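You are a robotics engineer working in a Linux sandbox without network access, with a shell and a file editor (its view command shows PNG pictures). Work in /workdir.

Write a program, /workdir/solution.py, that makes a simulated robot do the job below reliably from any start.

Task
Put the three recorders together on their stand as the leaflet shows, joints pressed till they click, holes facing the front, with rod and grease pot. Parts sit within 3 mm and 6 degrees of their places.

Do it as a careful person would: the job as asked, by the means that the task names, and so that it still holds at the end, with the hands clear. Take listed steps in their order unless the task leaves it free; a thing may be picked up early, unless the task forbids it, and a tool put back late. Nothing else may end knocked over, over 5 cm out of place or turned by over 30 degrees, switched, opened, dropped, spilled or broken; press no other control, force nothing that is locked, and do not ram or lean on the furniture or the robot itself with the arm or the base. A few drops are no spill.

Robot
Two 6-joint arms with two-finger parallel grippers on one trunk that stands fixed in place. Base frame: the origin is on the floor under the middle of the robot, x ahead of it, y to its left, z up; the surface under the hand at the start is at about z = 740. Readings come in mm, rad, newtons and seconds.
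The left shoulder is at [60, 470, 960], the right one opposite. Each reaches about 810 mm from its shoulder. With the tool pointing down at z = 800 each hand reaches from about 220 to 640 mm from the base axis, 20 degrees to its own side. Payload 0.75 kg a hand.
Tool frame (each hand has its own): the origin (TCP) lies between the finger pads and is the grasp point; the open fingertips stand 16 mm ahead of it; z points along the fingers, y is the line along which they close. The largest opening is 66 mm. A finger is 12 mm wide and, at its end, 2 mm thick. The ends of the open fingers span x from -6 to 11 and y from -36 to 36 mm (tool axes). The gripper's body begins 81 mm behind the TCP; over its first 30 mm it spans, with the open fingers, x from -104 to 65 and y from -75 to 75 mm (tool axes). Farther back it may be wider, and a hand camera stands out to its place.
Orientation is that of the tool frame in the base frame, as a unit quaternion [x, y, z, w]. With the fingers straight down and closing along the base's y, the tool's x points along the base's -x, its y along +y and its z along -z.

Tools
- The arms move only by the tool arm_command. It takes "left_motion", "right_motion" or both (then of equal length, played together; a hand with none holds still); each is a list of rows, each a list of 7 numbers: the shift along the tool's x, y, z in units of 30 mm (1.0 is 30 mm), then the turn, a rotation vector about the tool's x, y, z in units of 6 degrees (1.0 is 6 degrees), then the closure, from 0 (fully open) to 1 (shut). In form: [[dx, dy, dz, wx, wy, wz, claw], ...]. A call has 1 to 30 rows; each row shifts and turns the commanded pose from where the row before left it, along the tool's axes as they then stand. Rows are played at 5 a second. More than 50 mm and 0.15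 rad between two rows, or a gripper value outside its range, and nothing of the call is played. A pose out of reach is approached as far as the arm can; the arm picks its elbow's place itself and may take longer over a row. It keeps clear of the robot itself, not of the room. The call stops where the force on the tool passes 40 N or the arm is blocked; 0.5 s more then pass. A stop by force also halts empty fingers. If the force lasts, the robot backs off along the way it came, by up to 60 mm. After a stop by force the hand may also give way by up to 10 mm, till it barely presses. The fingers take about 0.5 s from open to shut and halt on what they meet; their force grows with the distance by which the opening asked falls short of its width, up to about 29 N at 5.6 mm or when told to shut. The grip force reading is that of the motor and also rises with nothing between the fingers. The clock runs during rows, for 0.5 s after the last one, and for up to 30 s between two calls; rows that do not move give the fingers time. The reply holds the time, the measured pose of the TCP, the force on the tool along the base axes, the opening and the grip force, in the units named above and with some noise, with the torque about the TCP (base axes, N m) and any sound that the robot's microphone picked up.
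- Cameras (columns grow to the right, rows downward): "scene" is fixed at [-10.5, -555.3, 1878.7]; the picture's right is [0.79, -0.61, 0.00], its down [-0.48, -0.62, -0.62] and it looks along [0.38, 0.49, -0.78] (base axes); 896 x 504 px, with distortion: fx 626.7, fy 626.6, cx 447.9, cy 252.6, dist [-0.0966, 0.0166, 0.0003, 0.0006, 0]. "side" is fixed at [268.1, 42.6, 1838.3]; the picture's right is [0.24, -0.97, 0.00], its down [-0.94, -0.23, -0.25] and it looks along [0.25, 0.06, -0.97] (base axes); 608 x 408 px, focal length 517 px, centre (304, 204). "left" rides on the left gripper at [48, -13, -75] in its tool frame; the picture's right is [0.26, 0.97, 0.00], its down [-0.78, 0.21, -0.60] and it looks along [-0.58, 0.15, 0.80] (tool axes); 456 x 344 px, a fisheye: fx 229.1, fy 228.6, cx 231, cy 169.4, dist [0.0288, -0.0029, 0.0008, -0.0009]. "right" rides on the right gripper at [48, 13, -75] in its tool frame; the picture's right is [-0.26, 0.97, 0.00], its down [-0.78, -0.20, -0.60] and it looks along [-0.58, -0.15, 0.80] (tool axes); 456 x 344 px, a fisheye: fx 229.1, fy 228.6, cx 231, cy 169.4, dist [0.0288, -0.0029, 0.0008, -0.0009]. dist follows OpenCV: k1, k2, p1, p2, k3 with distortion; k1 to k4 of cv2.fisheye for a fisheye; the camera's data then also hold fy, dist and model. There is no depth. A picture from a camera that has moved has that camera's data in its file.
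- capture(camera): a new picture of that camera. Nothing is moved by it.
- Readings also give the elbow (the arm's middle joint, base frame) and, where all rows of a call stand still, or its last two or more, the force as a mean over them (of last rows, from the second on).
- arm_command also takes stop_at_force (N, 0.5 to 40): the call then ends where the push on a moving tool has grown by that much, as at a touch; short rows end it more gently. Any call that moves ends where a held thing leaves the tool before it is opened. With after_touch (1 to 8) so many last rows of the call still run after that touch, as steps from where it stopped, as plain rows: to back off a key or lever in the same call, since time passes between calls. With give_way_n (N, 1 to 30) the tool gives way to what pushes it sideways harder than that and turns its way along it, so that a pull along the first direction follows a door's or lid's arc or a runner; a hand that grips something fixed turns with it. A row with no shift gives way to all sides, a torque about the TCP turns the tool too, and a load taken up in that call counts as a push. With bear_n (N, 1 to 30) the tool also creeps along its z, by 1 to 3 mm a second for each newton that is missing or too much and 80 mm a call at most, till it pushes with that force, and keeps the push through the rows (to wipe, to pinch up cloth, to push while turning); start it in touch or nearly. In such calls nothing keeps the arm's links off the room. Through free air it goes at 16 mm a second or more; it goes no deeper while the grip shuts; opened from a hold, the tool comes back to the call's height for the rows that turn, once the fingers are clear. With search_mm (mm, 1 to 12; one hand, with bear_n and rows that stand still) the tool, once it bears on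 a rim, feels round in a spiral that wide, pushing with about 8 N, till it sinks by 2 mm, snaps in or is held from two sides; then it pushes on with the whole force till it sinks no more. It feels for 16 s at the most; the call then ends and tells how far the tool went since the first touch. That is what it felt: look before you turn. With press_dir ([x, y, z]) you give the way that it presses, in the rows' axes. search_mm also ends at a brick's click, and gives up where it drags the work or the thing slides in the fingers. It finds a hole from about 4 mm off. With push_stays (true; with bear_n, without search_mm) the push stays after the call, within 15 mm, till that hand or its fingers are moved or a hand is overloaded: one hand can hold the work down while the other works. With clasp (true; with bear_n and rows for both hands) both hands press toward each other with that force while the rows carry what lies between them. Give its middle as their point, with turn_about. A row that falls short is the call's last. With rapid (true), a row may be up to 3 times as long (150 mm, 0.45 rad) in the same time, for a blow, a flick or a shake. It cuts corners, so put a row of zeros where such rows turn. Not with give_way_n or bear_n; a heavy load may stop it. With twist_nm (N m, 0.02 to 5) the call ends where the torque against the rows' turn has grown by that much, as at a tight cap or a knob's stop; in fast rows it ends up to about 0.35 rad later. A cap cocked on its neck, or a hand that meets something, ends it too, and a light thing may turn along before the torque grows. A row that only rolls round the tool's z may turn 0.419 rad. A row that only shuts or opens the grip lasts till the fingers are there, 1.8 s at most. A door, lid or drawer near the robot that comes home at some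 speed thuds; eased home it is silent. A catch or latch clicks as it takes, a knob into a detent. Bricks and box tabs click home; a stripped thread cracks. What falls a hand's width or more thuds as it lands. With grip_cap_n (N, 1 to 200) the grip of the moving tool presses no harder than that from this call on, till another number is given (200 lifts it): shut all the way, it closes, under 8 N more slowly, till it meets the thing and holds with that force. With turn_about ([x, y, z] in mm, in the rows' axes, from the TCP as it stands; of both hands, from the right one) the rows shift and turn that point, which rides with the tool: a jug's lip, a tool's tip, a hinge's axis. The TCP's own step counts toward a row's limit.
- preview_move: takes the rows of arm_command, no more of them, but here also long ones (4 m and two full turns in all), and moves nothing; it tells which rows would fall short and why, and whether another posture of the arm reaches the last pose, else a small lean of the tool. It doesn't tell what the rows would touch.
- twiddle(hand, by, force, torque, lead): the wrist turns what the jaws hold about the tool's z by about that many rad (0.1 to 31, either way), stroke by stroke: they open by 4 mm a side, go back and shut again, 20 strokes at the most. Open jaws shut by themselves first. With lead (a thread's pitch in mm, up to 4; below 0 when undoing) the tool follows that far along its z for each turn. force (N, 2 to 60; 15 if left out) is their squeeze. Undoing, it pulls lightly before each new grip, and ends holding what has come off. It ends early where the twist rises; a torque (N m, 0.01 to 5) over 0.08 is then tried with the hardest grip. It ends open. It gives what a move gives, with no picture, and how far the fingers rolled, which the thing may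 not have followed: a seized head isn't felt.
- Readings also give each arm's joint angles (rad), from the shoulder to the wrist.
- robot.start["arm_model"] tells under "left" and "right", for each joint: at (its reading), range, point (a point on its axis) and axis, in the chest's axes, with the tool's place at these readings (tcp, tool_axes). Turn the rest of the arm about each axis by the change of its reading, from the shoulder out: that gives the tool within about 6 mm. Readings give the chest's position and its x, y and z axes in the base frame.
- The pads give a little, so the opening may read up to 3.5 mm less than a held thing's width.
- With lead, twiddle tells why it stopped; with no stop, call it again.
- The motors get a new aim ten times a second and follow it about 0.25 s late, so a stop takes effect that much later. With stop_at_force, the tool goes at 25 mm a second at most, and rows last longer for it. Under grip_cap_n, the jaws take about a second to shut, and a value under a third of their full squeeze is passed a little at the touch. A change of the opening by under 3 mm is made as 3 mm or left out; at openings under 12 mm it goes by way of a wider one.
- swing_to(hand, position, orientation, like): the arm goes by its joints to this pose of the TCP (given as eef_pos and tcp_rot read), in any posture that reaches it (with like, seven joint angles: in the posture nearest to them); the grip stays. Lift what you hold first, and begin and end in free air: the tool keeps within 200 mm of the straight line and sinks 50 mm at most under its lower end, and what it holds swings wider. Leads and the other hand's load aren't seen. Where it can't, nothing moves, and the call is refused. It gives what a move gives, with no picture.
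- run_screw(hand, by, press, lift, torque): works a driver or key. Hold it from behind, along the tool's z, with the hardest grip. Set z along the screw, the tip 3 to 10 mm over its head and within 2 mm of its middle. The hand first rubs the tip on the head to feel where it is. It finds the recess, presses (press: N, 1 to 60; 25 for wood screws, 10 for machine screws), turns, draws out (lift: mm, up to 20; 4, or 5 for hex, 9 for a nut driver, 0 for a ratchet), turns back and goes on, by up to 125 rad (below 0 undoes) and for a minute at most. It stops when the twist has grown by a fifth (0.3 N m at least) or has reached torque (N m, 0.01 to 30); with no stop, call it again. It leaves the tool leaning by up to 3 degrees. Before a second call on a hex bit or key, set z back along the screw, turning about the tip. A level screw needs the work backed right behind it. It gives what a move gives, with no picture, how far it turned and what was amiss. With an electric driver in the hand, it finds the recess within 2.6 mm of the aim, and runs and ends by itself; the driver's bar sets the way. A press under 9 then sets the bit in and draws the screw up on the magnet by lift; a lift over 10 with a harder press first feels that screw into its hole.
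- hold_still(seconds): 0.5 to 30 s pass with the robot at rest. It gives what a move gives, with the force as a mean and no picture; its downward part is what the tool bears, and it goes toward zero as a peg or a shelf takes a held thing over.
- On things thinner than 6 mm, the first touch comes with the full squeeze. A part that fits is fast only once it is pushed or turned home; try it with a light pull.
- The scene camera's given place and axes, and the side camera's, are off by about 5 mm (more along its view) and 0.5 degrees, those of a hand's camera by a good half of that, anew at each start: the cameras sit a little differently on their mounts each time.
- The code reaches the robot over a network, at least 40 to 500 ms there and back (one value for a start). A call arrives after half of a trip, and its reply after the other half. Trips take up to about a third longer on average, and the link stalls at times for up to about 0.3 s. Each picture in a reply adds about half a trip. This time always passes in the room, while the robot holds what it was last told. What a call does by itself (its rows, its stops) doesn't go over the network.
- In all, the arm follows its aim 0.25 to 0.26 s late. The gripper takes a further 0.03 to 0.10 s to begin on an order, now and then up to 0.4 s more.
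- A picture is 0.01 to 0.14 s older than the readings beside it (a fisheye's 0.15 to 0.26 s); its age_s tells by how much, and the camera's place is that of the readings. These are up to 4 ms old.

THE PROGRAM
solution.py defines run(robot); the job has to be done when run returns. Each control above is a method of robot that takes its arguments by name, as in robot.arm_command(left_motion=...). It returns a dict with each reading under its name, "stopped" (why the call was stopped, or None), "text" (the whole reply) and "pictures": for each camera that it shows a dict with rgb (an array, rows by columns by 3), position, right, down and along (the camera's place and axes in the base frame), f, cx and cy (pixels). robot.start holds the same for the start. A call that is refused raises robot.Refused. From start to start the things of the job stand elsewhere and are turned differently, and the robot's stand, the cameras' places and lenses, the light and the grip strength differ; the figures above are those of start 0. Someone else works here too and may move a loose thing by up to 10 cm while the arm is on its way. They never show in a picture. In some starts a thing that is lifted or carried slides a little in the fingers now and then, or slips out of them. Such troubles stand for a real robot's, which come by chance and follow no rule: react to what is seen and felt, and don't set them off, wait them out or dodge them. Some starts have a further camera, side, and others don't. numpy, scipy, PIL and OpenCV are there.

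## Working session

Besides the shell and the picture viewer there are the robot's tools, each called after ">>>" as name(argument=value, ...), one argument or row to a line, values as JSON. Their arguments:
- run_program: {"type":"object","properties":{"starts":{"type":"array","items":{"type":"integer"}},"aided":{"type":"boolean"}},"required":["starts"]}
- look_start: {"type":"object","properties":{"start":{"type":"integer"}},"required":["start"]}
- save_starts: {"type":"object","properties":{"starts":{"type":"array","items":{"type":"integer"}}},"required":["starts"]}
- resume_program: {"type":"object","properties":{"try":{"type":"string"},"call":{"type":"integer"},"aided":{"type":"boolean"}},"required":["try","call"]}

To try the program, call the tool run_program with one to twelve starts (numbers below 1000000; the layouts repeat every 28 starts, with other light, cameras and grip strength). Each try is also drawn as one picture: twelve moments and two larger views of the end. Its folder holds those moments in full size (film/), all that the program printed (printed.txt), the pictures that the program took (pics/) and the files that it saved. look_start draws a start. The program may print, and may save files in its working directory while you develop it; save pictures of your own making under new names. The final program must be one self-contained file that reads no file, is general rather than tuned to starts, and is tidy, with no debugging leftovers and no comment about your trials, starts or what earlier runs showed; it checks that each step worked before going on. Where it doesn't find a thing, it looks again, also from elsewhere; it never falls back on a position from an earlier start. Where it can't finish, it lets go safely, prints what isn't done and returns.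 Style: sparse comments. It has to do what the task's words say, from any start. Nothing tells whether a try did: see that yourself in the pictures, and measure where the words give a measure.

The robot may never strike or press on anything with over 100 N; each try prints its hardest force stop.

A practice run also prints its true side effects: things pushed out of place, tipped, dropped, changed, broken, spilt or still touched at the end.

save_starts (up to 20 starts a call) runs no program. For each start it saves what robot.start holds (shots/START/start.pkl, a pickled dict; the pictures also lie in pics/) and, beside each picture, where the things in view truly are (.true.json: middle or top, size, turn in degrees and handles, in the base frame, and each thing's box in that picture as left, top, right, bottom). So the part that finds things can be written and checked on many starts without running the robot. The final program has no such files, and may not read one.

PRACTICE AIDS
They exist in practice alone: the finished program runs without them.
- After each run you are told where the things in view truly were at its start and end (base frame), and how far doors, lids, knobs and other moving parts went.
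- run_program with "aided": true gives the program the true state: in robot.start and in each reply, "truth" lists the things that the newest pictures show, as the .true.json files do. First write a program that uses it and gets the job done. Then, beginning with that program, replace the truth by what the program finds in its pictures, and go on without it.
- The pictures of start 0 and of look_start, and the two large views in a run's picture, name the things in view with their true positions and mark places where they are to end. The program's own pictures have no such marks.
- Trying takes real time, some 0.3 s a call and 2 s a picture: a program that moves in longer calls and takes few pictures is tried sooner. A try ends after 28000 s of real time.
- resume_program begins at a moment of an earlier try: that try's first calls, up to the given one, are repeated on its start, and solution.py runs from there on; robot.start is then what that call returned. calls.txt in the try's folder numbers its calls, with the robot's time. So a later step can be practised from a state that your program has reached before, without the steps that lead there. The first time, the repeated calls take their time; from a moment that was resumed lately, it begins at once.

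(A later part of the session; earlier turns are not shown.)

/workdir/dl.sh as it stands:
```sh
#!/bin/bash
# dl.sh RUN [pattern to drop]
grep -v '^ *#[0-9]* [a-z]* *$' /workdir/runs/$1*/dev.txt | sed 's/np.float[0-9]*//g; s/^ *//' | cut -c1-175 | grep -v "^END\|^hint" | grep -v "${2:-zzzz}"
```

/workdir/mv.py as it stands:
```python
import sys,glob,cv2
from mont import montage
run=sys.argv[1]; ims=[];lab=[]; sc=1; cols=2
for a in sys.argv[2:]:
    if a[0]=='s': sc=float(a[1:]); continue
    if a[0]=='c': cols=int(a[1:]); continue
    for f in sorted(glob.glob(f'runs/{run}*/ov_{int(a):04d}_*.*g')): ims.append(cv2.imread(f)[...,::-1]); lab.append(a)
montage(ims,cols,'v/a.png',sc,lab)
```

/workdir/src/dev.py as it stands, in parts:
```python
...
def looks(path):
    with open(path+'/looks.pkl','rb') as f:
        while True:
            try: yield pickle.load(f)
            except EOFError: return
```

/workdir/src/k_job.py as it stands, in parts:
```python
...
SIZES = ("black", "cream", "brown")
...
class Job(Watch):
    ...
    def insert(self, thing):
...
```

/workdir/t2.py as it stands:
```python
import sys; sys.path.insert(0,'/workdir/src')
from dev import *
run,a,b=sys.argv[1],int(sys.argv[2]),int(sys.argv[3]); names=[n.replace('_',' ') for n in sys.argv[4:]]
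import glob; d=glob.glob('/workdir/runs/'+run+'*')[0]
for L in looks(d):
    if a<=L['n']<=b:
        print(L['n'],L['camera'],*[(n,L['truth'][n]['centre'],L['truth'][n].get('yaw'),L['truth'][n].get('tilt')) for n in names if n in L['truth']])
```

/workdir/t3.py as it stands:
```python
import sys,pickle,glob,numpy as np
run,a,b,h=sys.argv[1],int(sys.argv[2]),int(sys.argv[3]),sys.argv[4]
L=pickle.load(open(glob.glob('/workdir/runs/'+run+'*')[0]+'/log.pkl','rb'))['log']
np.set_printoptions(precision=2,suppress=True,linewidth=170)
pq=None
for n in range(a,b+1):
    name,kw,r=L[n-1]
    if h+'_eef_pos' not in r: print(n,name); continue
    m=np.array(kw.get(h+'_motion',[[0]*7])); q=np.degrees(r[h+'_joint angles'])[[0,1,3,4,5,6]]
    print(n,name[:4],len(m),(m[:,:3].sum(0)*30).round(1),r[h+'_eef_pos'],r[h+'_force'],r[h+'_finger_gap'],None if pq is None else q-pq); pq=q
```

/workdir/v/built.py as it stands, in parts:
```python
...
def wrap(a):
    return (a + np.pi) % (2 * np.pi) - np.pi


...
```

```bash
cd /workdir; export OMP_NUM_THREADS=1; python3 t3.py 021_start21 326 346 left | cut -c1-220; python3 t3.py 021_start21 326 346 right | cut -c1-200 | sed -n '1p;$p'; python3 t2.py 021_start21 320 360 stand;  python3 mv.py 021_start21 323 326 328 343 s0.75 c2
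```

```text
326 capture
327 arm_ 1 [0 0 0] [527.4, 171.3, 917.7] [1.1, -0.9, -1.4] 14.6 None
328 capture
329 arm_ 1 [15.4  0.9  0.2] [527.4, 171.9, 914.3] [-1.1, 0.3, 1.2] 14.6 [0.   0.4  0.   0.   0.11 0.  ]
330 arm_ 1 [1.4 0.8 1.5] [528.1, 172.0, 911.7] [-2.6, 0.5, 0.3] 14.6 [ 0.    0.34 -0.11  0.23  0.   -0.06]
331 arm_ 1 [ 2.5 -0.4  0.5] [529.4, 172.8, 908.7] [-1.9, 0.5, 2.7] 14.6 [ 0.    0.57 -0.11  0.8  -0.23 -1.03]
332 arm_ 1 [-17.   -2.5   0.8] [528.0, 171.0, 910.0] [0.4, -0.6, -2.9] 14.3 [ 0.   -0.29 -0.11 -1.09  0.29  0.92]
333 arm_ 4 [19.4  1.4 -0.2] [528.5, 170.5, 907.0] [-1.2, 0.8, 2.2] 14.3 [ 0.    0.97 -0.4   0.57 -0.97 -0.92]
334 arm_ 4 [ 5.5 -0.5 -1.9] [530.3, 170.4, 907.6] [0.8, -0.1, 5.3] 14.3 [ 0.23  0.    0.    0.92  0.11 -0.4 ]
335 arm_ 4 [ 5.8 -2.  -2.8] [527.6, 171.2, 902.6] [1.9, -1.9, 5.8] 14.3 [ 0.   -0.17  0.52 -0.69  0.8   0.4 ]
336 arm_ 4 [ 5.5 -0.  -0.7] [527.2, 171.4, 902.5] [2.3, -1.1, 6.4] 14.3 [-0.11  0.    0.11 -0.34 -0.11 -0.11]
337 arm_ 4 [ 5.5  0.3 -0.4] [527.0, 171.9, 900.0] [0.7, 0.2, 8.5] 14.3 [-0.11  0.46  0.    0.23 -0.4  -0.17]
338 arm_ 4 [5.4 0.2 0.1] [527.4, 172.6, 897.2] [-1.9, 0.9, 12.9] 14.3 [-0.11  0.63 -0.23  0.17 -0.52 -0.11]
339 arm_ 3 [-22.4   2.4   2.4] [527.9, 172.5, 897.6] [-0.8, 1.0, -1.9] 14.3 [ 0.11 -0.11  0.    0.34  0.   -0.11]
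340 arm_ 3 [0. 0. 0.] [528.0, 172.5, 897.7] [0.1, -0.9, 0.0] 31.5 [ 0.    0.    0.    0.    0.   -0.06]
341 arm_ 5 [ -6.8  -2.  -45.6] [507.7, 211.7, 900.4] [3.2, -1.2, -1.4] 31.5 [-4.87 -2.98  7.33 -3.21 -4.87 -2.12]
342 arm_ 3 [0. 0. 0.] [507.3, 211.8, 901.0] [2.6, -0.3, -2.9] 66.0 [ 0.   -0.23  0.17  0.    0.    0.  ]
343 capture
344 arm_ 1 [0 0 0] [506.6, 211.9, 901.8] [0.8, -0.3, -2.0] 66.0 [ 0.   -0.17  0.11  0.    0.    0.  ]
345 swin 1 [0 0 0] [506.5, 212.0, 902.0] [1.7, 0.1, -1.9] 66.0 [0.   0.   0.11 0.   0.   0.  ]
346 arm_ 1 [0 0 0] [506.5, 212.0, 902.3] [2.1, -0.2, -1.9] 66.0 [ 0.   -0.11  0.    0.    0.    0.  ]
326 capture
346 arm_ 10 [-75.8  67.   28.5] [481.2, 118.6, 833.4] [-1.5, -1.6, 2.1] 65.8 [  1.89   7.39  -3.9  -36.27 -13.12 -12.03]
320 left ('stand', [502.0, 158.0, 783.0], 30.0, 0)
323 right ('stand', [502.0, 158.0, 783.0], 30.0, 0)
326 right ('stand', [502.0, 158.0, 783.0], 30.0, 0)
328 right ('stand', [502.0, 158.0, 783.0], 30.0, 0)
343 left ('stand', [501.0, 159.0, 783.0], 29.0, 0)
347 right ('stand', [501.0, 159.0, 783.0], 29.0, 0)
351 right ('stand', [501.0, 159.0, 783.0], 29.0, 0)
354 left ('stand', [501.0, 159.0, 783.0], 29.0, 0)
357 left ('stand', [501.0, 159.0, 783.0], 29.0, 0)
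```

View /workdir/v/a.png

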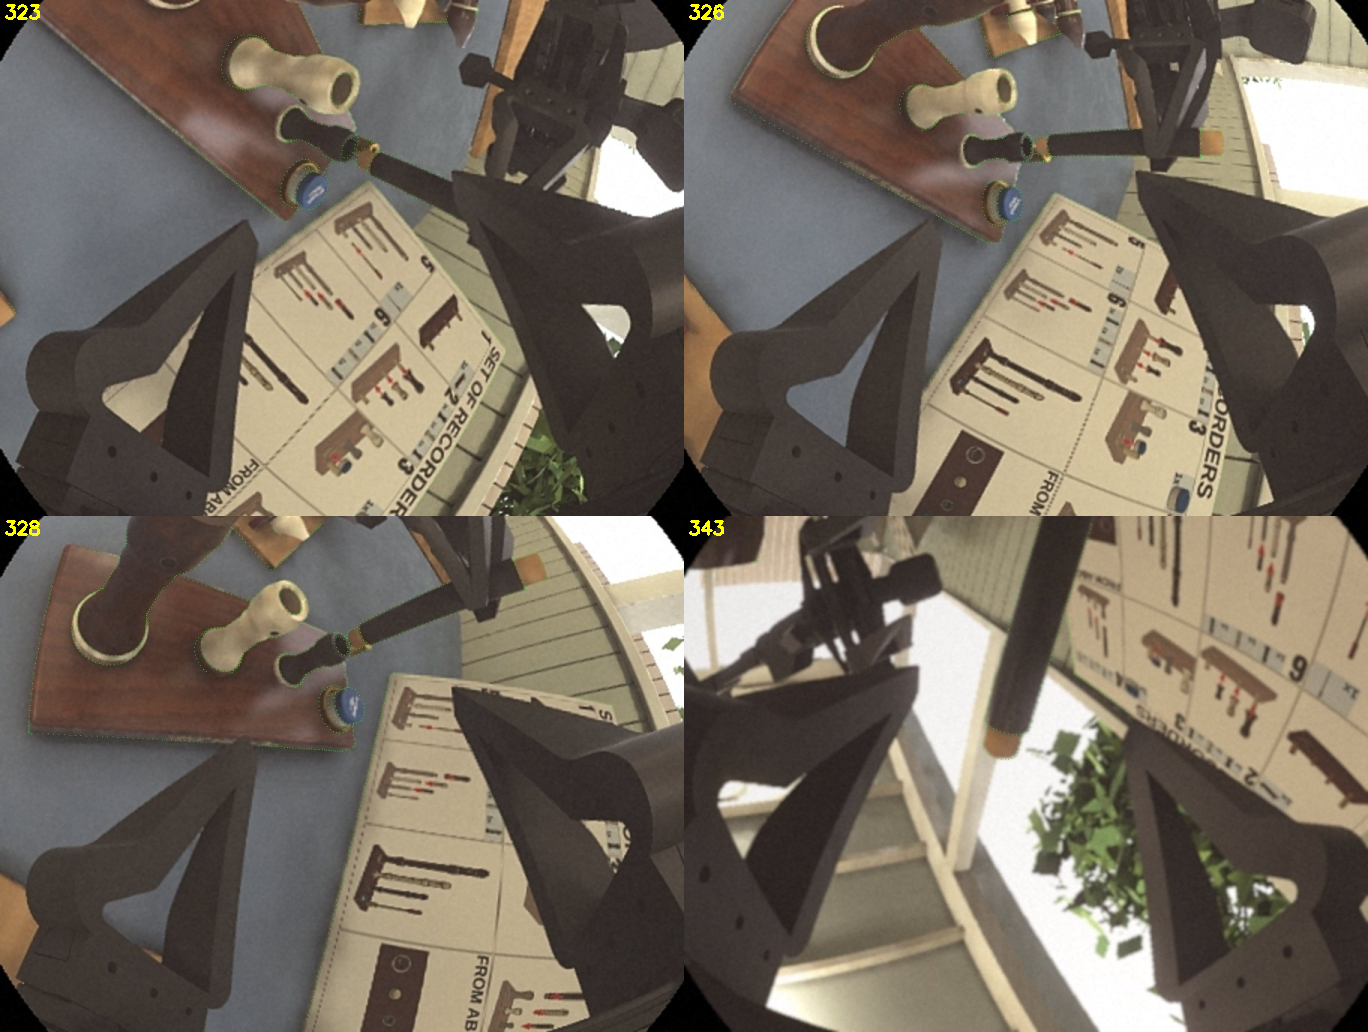

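```bash
cd /workdir; cat > rel.py <<'EOF'
import sys,glob; sys.path.insert(0,'/workdir/src')
from dev import *
for d in sorted(glob.glob('/workdir/runs/0*'))[int(sys.argv[1]):]:
    try:
        T={}
        for L in looks(d): T.update(L['truth'])
    except Exception as e: continue
    out=[]
    for c in SIZES:
        y=[T[c+' '+k].get('yaw') if c+' '+k in T and (T[c+' '+k].get('tilt') or 0)<5 and T[c+' '+k]['centre'][2]>785 else None for k in ('foot','middle','head')]
        out.append(c+' '+' '.join('  -' if v is None else '%3.0f'%(wrap((v-T['stand']['yaw'])*DEG)/DEG) for v in y))
    print(d[-11:],' | '.join(out))
EOF
python3 rel.py 15
```

```text
/015_start1 black   -   -   - | cream   -   -   - | brown -164   -   -
/015_start2 black   -   -   - | cream   -   -   - | brown  37   -   -
015_start21 black   -   -   - | cream   -   -   - | brown  80   -   -
/015_start7 black   -   -   - | cream   -   -   - | brown 153   -   -
/016_start0 black  -1   1   1 | cream  -1  -1   0 | brown   1   4   2
/016_start1 black -113   -   - | cream   -   -   - | brown -164   -   -
/017_start1 black  -1  -1  -2 | cream  -1   0   0 | brown   2   3  -5
017_start13 black   -   -   - | cream  -6  -7   - | brown  -1  -1   -
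018_start13 black   1   1   0 | cream   1   0   - | brown  -2  -3   -
/019_start3 black  -1   0   2 | cream  -2   0  -1 | brown   0   0  -5
/019_start4 black   1   -   - | cream   0   -   - | brown  -2   -   -
020_start12 black  23   0   - | cream   0   1   - | brown   1   0   -
020_start17 black   6   1   - | cream  -2   0   - | brown  -2   0   -
/020_start4 black  -3   0   - | cream   0  -1   - | brown  -1   0   -
/020_start5 black   1   0   1 | cream   1   1   1 | brown  -3  -2   4
021_start12 black  -1  -2   3 | cream  -1   0   0 | brown   0   0   1
021_start21 black -11  -2  -1 | cream  -3  -1  -1 | brown   0   0   1
/021_start4 black  -2  -1   0 | cream   0   0   1 | brown  -1  -1   0
```

```bash
cd /workdir; for r in 017_start1 019_start3 020_start5; do echo "=== $r"; ./dl.sh $r | awk '/checkpoint cream head/{p=1} p' | grep -v "^creep\|^face" | cut -c1-150 | head -60 | tail -48; done
```

```text
=== 017_start1
/workdir/runs/017_start1/dev.txt:    #745 right brown head:110/0.8 [brown head [ 1.5  0.9 -0.5] tilt 2.1/1 yaw -28.8/-37.0]
/workdir/runs/017_start1/dev.txt:    face brown head 0.06 right [177.  57.   7.]
/workdir/runs/017_start1/dev.txt:    doubt [0.32 0.47] roll 3.7
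/workdir/runs/017_start1/dev.txt:    END rows right 1.0 0.15 -0.03 0.03 -0.09 -0.29 0.31 0.0 0.32 -0.34 -0.1 -0.39 0.05
/workdir/runs/017_start1/dev.txt:    #748 right brown head:28/0.8 [brown head [2.  0.5 0.1] tilt 0.6/2 yaw -28.8/-37.0]
/workdir/runs/017_start1/dev.txt:    doubt [0.28 0.44] roll 3.7
/workdir/runs/017_start1/dev.txt:    creep 0.6 -0.1 10.9 [-0.3, 0.5, -1.7]
/workdir/runs/017_start1/dev.txt:    creep -1.0 -0.5 7.3 [1.2, -4.5, -0.5]
/workdir/runs/017_start1/dev.txt:    creep 0.1 -0.6 4.6 [1.2, -3.9, -0.4]
/workdir/runs/017_start1/dev.txt:    creep 0.3 -0.0 0.8 [0.0, -0.4, 0.8]
/workdir/runs/017_start1/dev.txt:    entered 16.0 of 20.8 [0.17 0.69] [0.0, -1.3, 0.2]
/workdir/runs/017_start1/dev.txt:    heard snap
/workdir/runs/017_start1/dev.txt:    pressed 7 ['snap'] 16.94 -1.3
/workdir/runs/017_start1/dev.txt:    face brown foot 1.23 left [120.  -5.   0.]
/workdir/runs/017_start1/dev.txt:    END rows right 1.9 -0.21 -0.08 0.08 0.0 -0.44 -0.21 0.0 -5.23 -0.06 0.66 0.39 -0.05
/workdir/runs/017_start1/dev.txt:    END rows left 3.0 -0.11 -0.08 -0.37 -0.37 0.5 -0.16 0.0 1.29 -0.64 -0.31 -0.24 -0.07
/workdir/runs/017_start1/dev.txt:    marks brown foot px 320/321 at -2 like 0.77 odds 1.00
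/workdir/runs/017_start1/dev.txt:    #769 left cream middle:29/0.1
/workdir/runs/017_start1/dev.txt:    askew brown [-0.54  0.53 -8.77] True [(0.8), (0.7), (0.8)]
/workdir/runs/017_start1/dev.txt:    swivel brown middle by 4.1 cost 0.2
/workdir/runs/017_start1/dev.txt:    END rows left 2.5 -0.15 0.2 0.21 -0.56 -0.5 0.52 0.0 -1.88 1.29 -0.3 1.11 0.06
/workdir/runs/017_start1/dev.txt:    END swing left 3.4 0.22 0.44 -0.01 -0.32 -0.24 0.15 0.0 -0.52 -0.04 -0.1 0.06 -0.02
/workdir/runs/017_start1/dev.txt:    END rows left 3.2 -0.25 -0.81 0.29 0.05 0.33 -0.21 0.0 -2.4 -0.76 0.05 0.08 0.03
/workdir/runs/017_start1/dev.txt:    #774 left leaflet:63/0.2
/workdir/runs/017_start1/dev.txt:    took brown middle left h 114 tilt 15 off 0.4 gap 24.7 of 27.2
/workdir/runs/017_start1/dev.txt:    turned 3.9
/workdir/runs/017_start1/dev.txt:    face brown foot 1.16 right [124.   9.  11.]
/workdir/runs/017_start1/dev.txt:    END rows right 5.5 -0.21 1.21 -1.69 0.07 0.6 -0.04 0.0 6.23 0.31 -0.21 0.38 -0.01
/workdir/runs/017_start1/dev.txt:    marks brown foot px 303/308 at 0 like 0.83 odds 1.00
/workdir/runs/017_start1/dev.txt:    #789 right leaflet:31/0.2
/workdir/runs/017_start1/dev.txt:    face brown head 1.00 left [109. -17.   8.]
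/workdir/runs/017_start1/dev.txt:    END rows right 3.5 0.19 -0.54 -0.09 -0.11 0.25 0.36 0.0 -6.26 -0.31 0.21 -0.37 0.01
/workdir/runs/017_start1/dev.txt:    END swing left 0.7 0.16 0.12 -0.05 -2.4 0.0 2.37 0.0 0.34 0.03 -0.08 -0.04 -0.03
/workdir/runs/017_start1/dev.txt:    END rows left 2.0 -0.11 -0.23 0.24 0.52 -0.08 -0.1 0.0 0.96 -0.28 0.45 -0.64 0.04
/workdir/runs/017_start1/dev.txt:    END rows left 2.2 0.15 0.3 -0.3 -0.29 0.13 -0.31 0.0 2.47 -0.71 0.17 -0.25 0.04
/workdir/runs/017_start1/dev.txt:    marks brown head px 3088/3247 at 2 like 0.87 odds 1.00
/workdir/runs/017_start1/dev.txt:    askew brown [ 3.08  4.29 -4.38] True [(0.8), (0.8), (0.7)]
/workdir/runs/017_start1/dev.txt:    == checkpoint brown head call 795 clock 1304.9 cpu 125 [stand [-1.6 -1.7 -0. ] tilt 0.1/0 yaw -29.1/-29.0] [brown
/workdir/runs/017_start1/dev.txt:    END rows left 1.7 0.04 -0.2 -0.01 -0.38 -0.09 -0.45 0.0 -2.02 0.47 0.06 0.12 -0.07
/workdir/runs/017_start1/dev.txt:    END rows left 1.7 -0.21 0.04 0.06 0.0 -0.25 -0.33 0.0 -0.75 0.36 -0.6 0.22 0.04
/workdir/runs/017_start1/dev.txt:    !! All three recorders, the rod and the pot are in place.
/workdir/runs/017_start13/dev.txt:    END rows left 0.7 -0.02 0.07 -0.04 -0.11 -0.01 0.04 0.0 -3.47 0.12 -0.07 0.07 0.0
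/workdir/runs/017_start13/dev.txt:    END rows right 1.1 -0.33 -0.08 0.17 0.11 -0.02 0.18 0.0 -2.46 0.03 -0.07 0.04 0.0
/workdir/runs/017_start13/dev.txt:    locate scene leaflet 0.74 [808.24 -53.06] -95 205 0.93 was -1.00 0
/workdir/runs/017_start13/dev.txt:    locate scene leaflet 0.73 [809.81 -54.05] -95 205 0.93 was -1.00 190
/workdir/runs/017_start13/dev.txt:    locate scene leaflet 0.61 [ 807.74 -124.02] -89 199 0.65 was -1.00 190
/workdir/runs/017_start13/dev.txt:    locate scene long rest 0.78 [ 514.55 -197.11] -76 64 1.00 was -1.00 0
/workdir/runs/017_start13/dev.txt:    locate scene stand 0.85 [429.24  82.01] 163 180 0.77 was -1.00 0
=== 019_start3
== checkpoint cream head call 765 clock 1229.3 cpu 152 [stand [-2.1 -2.7  0. ] tilt 0.0/0 yaw -116.3/-116.0] [cream foot [ 1.1  0.2 -0.2] tilt 0.3/0 y
ways l 1.7 l 30.7 r inf r inf r inf
took brown head left h 85 tilt -15 off 0.9 gap 29.7 of 30.9
#781 left brown head:269/0.6 [brown head [0.4 0.5 0.7] tilt 90.1/90 yaw -88.5/-90.0]
DROP brown head [558. 395. 876.]
!! the brown head slipped out of the left hand
locate left brown head 0.26 [542.46 371.34] -21 44 0.73 was -1.00 0
ways l 4.4 l 33.9 r inf r inf r inf
took brown head left h 141 tilt -15 off 0.8 gap 33.5 of 35.9
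#803 left brown head:164/0.5 [brown head [ 0.9 -1.  -0.1] tilt 100.7/102 yaw -29.4/-174.0]
#807 left brown head:167/0.5 [brown head [ 2.7  1.  -1.6] tilt 1.1/1 yaw -116.1/-7.0]
marks brown head px 1486/1487 at 110 like 0.94 odds 1.00
#809 right brown head:101/0.9 [brown head [ 2.2  0.6 -0.7] tilt 0.7/1 yaw -5.9/-7.0]
!! the brown head faces another way
regrasp brown head direct inf over inf
#814 left brown head:164/0.8 [brown head [ 1.5  0.  -0.5] tilt 86.9/88 yaw -53.9/-76.0]
#817 right brown head:83/0.8 [brown head [-0.4 -0.1  0.8] tilt 87.4/88 yaw -55.2/-76.0]
#819 right brown head:105/0.9 [brown head [-0.1  0.   1. ] tilt 87.7/88 yaw -55.7/-76.0]
took brown head right h 85 tilt 0 off 0.4 gap 27.7 of 30.9
#825 left brown head:100/0.8 [brown head [0.3 0.2 0.7] tilt 87.7/88 yaw -55.3/-76.0]
#826 right brown head:203/0.6 [brown head [-0.1  0.4  0.4] tilt 87.7/88 yaw -56.9/-76.0]
regrasp brown head direct inf over 2.3
#831 right brown head:186/0.7 [brown head [0.3 0.5 1. ] tilt 101.1/101 yaw -76.7/-70.0]
#836 left brown head:88/0.9 [brown head [-0.2  0.3  1.2] tilt 101.0/101 yaw -76.2/-70.0]
#839 left brown head:94/0.9 [brown head [0.  0.8 1.6] tilt 100.8/101 yaw -76.1/-70.0]
took brown head left h 141 tilt 15 off 1.6 gap 32.6 of 35.9
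#849 right brown head:114/0.9 [brown head [-0.   0.6  0.8] tilt 100.2/101 yaw -76.2/-69.0]
#850 left brown head:169/0.7 [brown head [0.5 0.6 1.6] tilt 101.0/101 yaw -75.5/-69.0]
#854 left brown head:188/0.7 [brown head [ 1.5  2.8 -1.1] tilt 0.9/0 yaw -116.8/-119.0]
marks brown head px 1387/1673 at 2 like 0.83 odds 1.00
#858 right brown head:106/0.8 [brown head [ 1.9  1.3 -0.7] tilt 0.5/0 yaw -114.4/-119.0]
doubt [0.41 0.52] roll 0.8
#862 right brown head:144/0.7 [brown head [ 1.7  1.  -1. ] tilt 0.1/1 yaw -116.5/-121.0]
doubt [0.29 0.42] roll 0.8
entered 15.4 of 20.8 [ 0.13 -1.07] [5.9, -0.5, 0.8]
heard snap
pressed 8 ['snap'] 15.16 -0.7
marks brown foot px 259/266 at 0 like 0.74 odds 1.00
marks brown middle px 1056/1073 at 2 like 0.80 odds 1.00
marks brown head px 3290/3308 at -4 like 0.90 odds 1.00
askew brown [ 0.62 -0.56 -3.08] True [(0.7), (0.6), (0.7)]
== checkpoint brown head call 892 clock 1433.3 cpu 169 [stand [-2.1 -2.6  0. ] tilt 0.0/0 yaw -116.4/-116.0] [brown foot [1.1 0.4 0. ] tilt 0.3/0 yaw 
!! All three recorders, the rod and the pot are in place.
=== 020_start5
== checkpoint cream head call 683 clock 1189.2 cpu 93 [stand [ 1.8 20.2 -0.1] tilt 0.1/0 yaw -163.4/-165.0] [cream foot [ 0.1  0.2 -0.5] tilt 0.5/0 ya
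ways l 8.6 l 30.8 l 10.6 r inf r inf r inf
took brown head left h 21 tilt -15 off 0.6 gap 36.0 of 37.3
#697 left brown head:152/0.9 [brown head [-7.4 -0.1 -0.2] tilt 90.7/90 yaw -88.9/-91.0]
#701 left brown head:155/0.8 [brown head [ 1.3  1.2 -0.5] tilt 3.6/2 yaw -163.7/-163.0]
show brown head 0.95 [26. -4.]
#708 left brown head:94/0.9 [brown head [-0.7 -6.3  3.9] tilt 113.4/116 yaw 145.9/-172.0]
recheck long rest 0.17
marks brown head px 2396/2550 at 6 like 0.94 odds 1.00
#709 right long rest:33/0.1 brown head:206/0.9 [brown head [-1.5 -4.8  1.4] tilt 115.1/116 yaw 150.7/-172.0]
marks brown head px 3329/3362 at 0 like 0.86 odds 1.00
#714 right brown head:144/0.9 [brown head [-1.7 -4.5  1.4] tilt 115.7/116 yaw 151.0/-172.0]
#722 left brown head:144/0.8 [brown head [ 1.1  1.4 -1.2] tilt 12.6/12 yaw -158.0/-152.0]
doubt [0.37 0.54] roll 1.1
#726 right leaflet:47/0.2 brown head:117/0.8 [brown head [-0.   1.3 -0.8] tilt 0.7/1 yaw -163.4/-158.0]
doubt [0.33 0.4 ] roll 1.1
entered 18.2 of 20.8 [-0.13 -0.84] [0.3, -0.4, 0.2]
heard snap
pressed 9 ['snap'] 20.91 -13.3
marks brown foot px 265/268 at 0 like 0.79 odds 1.00
marks brown head px 3615/3651 at 6 like 0.91 odds 1.00
askew brown [-0.53 -0.02  5.21] True [(0.8), (0.6), (0.7)]
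swivel brown head by -2.3 cost 1.7
took brown head left h 64 tilt -15 off 1.5 gap 28.8 of 30.5
turned -2.5
askew brown [-3.53 -3.26  3.1 ] True [(1.1), (0.8), (0.9)]
== checkpoint brown head call 774 clock 1375.6 cpu 106 [stand [ 1.8 20.5 -0.1] tilt 0.1/0 yaw -163.3/-165.0] [brown foot [-0.8  1.5 -0.4] tilt 0.3/0 y
!! All three recorders, the rod and the pot are in place.
```

```bash
cd /workdir; cat sim.py; cp -r src old/src4
```

```text
"""Kinematic dry run of the planning on saved layouts."""
from feas import *
import h_motion,i_plan,j_watch
out=[]
def note(*w): out.append(' '.join(str(x) for x in w))
for m in (k_job,j_watch,h_motion): m.trace=note
k_job.print=j_watch.print=lambda *w: note('!!',*w)
class Sim(Job):
    focus=None; between=None
    def put_q(self,arm,q):
        arm.q=np.array(q); arm.read=arm.nominal.forward(arm.q); arm.refresh()
    def follow(self,arm,path,pace=1): self.put_q(arm,path[-1]); self.moves+=1
    def play(self,arm,postures,swing=False): self.put_q(arm,postures[-1])
    def bear(self,arm,T,more): pass
    def relax(self,arm): pass
    def press(self,arm,T,give,rim=0): self.glide(arm,T); self.heard.append('snap'); return 20
    def grip(self,arm,gap): arm.gap=gap if gap else self.between; arm.closure=1-gap/66
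    def close_in(self,arm,thing,grasps,k,before):
        self.between=girth(thing,grasps.height[k])-3; super().close_in(arm,thing,grasps,k,before)
    def hold(self,arm,thing):
        super().hold(arm,thing); r=self.noise
        thing.local=twist(r.normal(size=6)*spread((1.3,0,1.3),(0,1.5,0)))@thing.local@turn(2,r.normal()*6*DEG*(thing.kind in JOINED))
    def look(self,camera):
        self.looks+=1; P=self.world.P; keep={t.at.stop-1:P[t.at.stop-1,t.at.stop-1] for t in self.things.values() if t.colour in SIZES and t.name!=self.focus}
        if self.focus:
            t=self.things[self.focus]
            if t.within(self.stand): keep={k:v for k,v in keep.items() if not any(p.at.stop-1==k and t.within(p) for p in self.things.values())}
        P[:]=np.eye(len(P))*1e-9
        for k,v in keep.items(): P[k,k]=v
        return set(self.things.values())
    def face_round(self,v): pass
    def checkpoint(self,name): note('==',name)
def dry(s,seedno=0):
    J0,T=layout(s); J=Sim(J0.robot); J.world=J0.world; J.things,J.arms,J.stand=J0.things,J0.arms,J0.stand
    J.rng=np.random.default_rng(seedno); J.noise=np.random.default_rng(seedno+100); J.moves=J.looks=0
    for a in J.arms.values(): a.trim=np.eye(4); J.put_q(a,a.q)
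    if seedno: J.stand.local=J.stand.local@flat(*J.noise.normal(0,(3,3,0,DEG)))
    out.clear(); t0=time.process_time()
    try:
        for a in J.arms.values(): J.park(a)
        J.assemble()
    except Trouble as e: note('!!',e)
    J.withdraw(); J.report()
    open('v/sim_%d.txt'%s,'w').write('\n'.join(out)+'\n')
    takes=[];cur=0
    for l in out:
        if l.startswith('took'): cur+=1
        if l.startswith('=='): takes.append(cur); cur=0
    print(s,'yaw %4.0f'%(yaw_of(J.stand.pose)/DEG),''.join(map(str,takes)),cur,'shows',sum(l.startswith('show') for l in out),'looks',J.looks,'cpu %.0f'%(time.process_time()-t0),[l[3:] for l in out if l.startswith('!!') and 'All three' not in l][:6],flush=True)
if __name__=='__main__':
    for a in sys.argv[1:]: dry(*map(int,a.split(':')))
```

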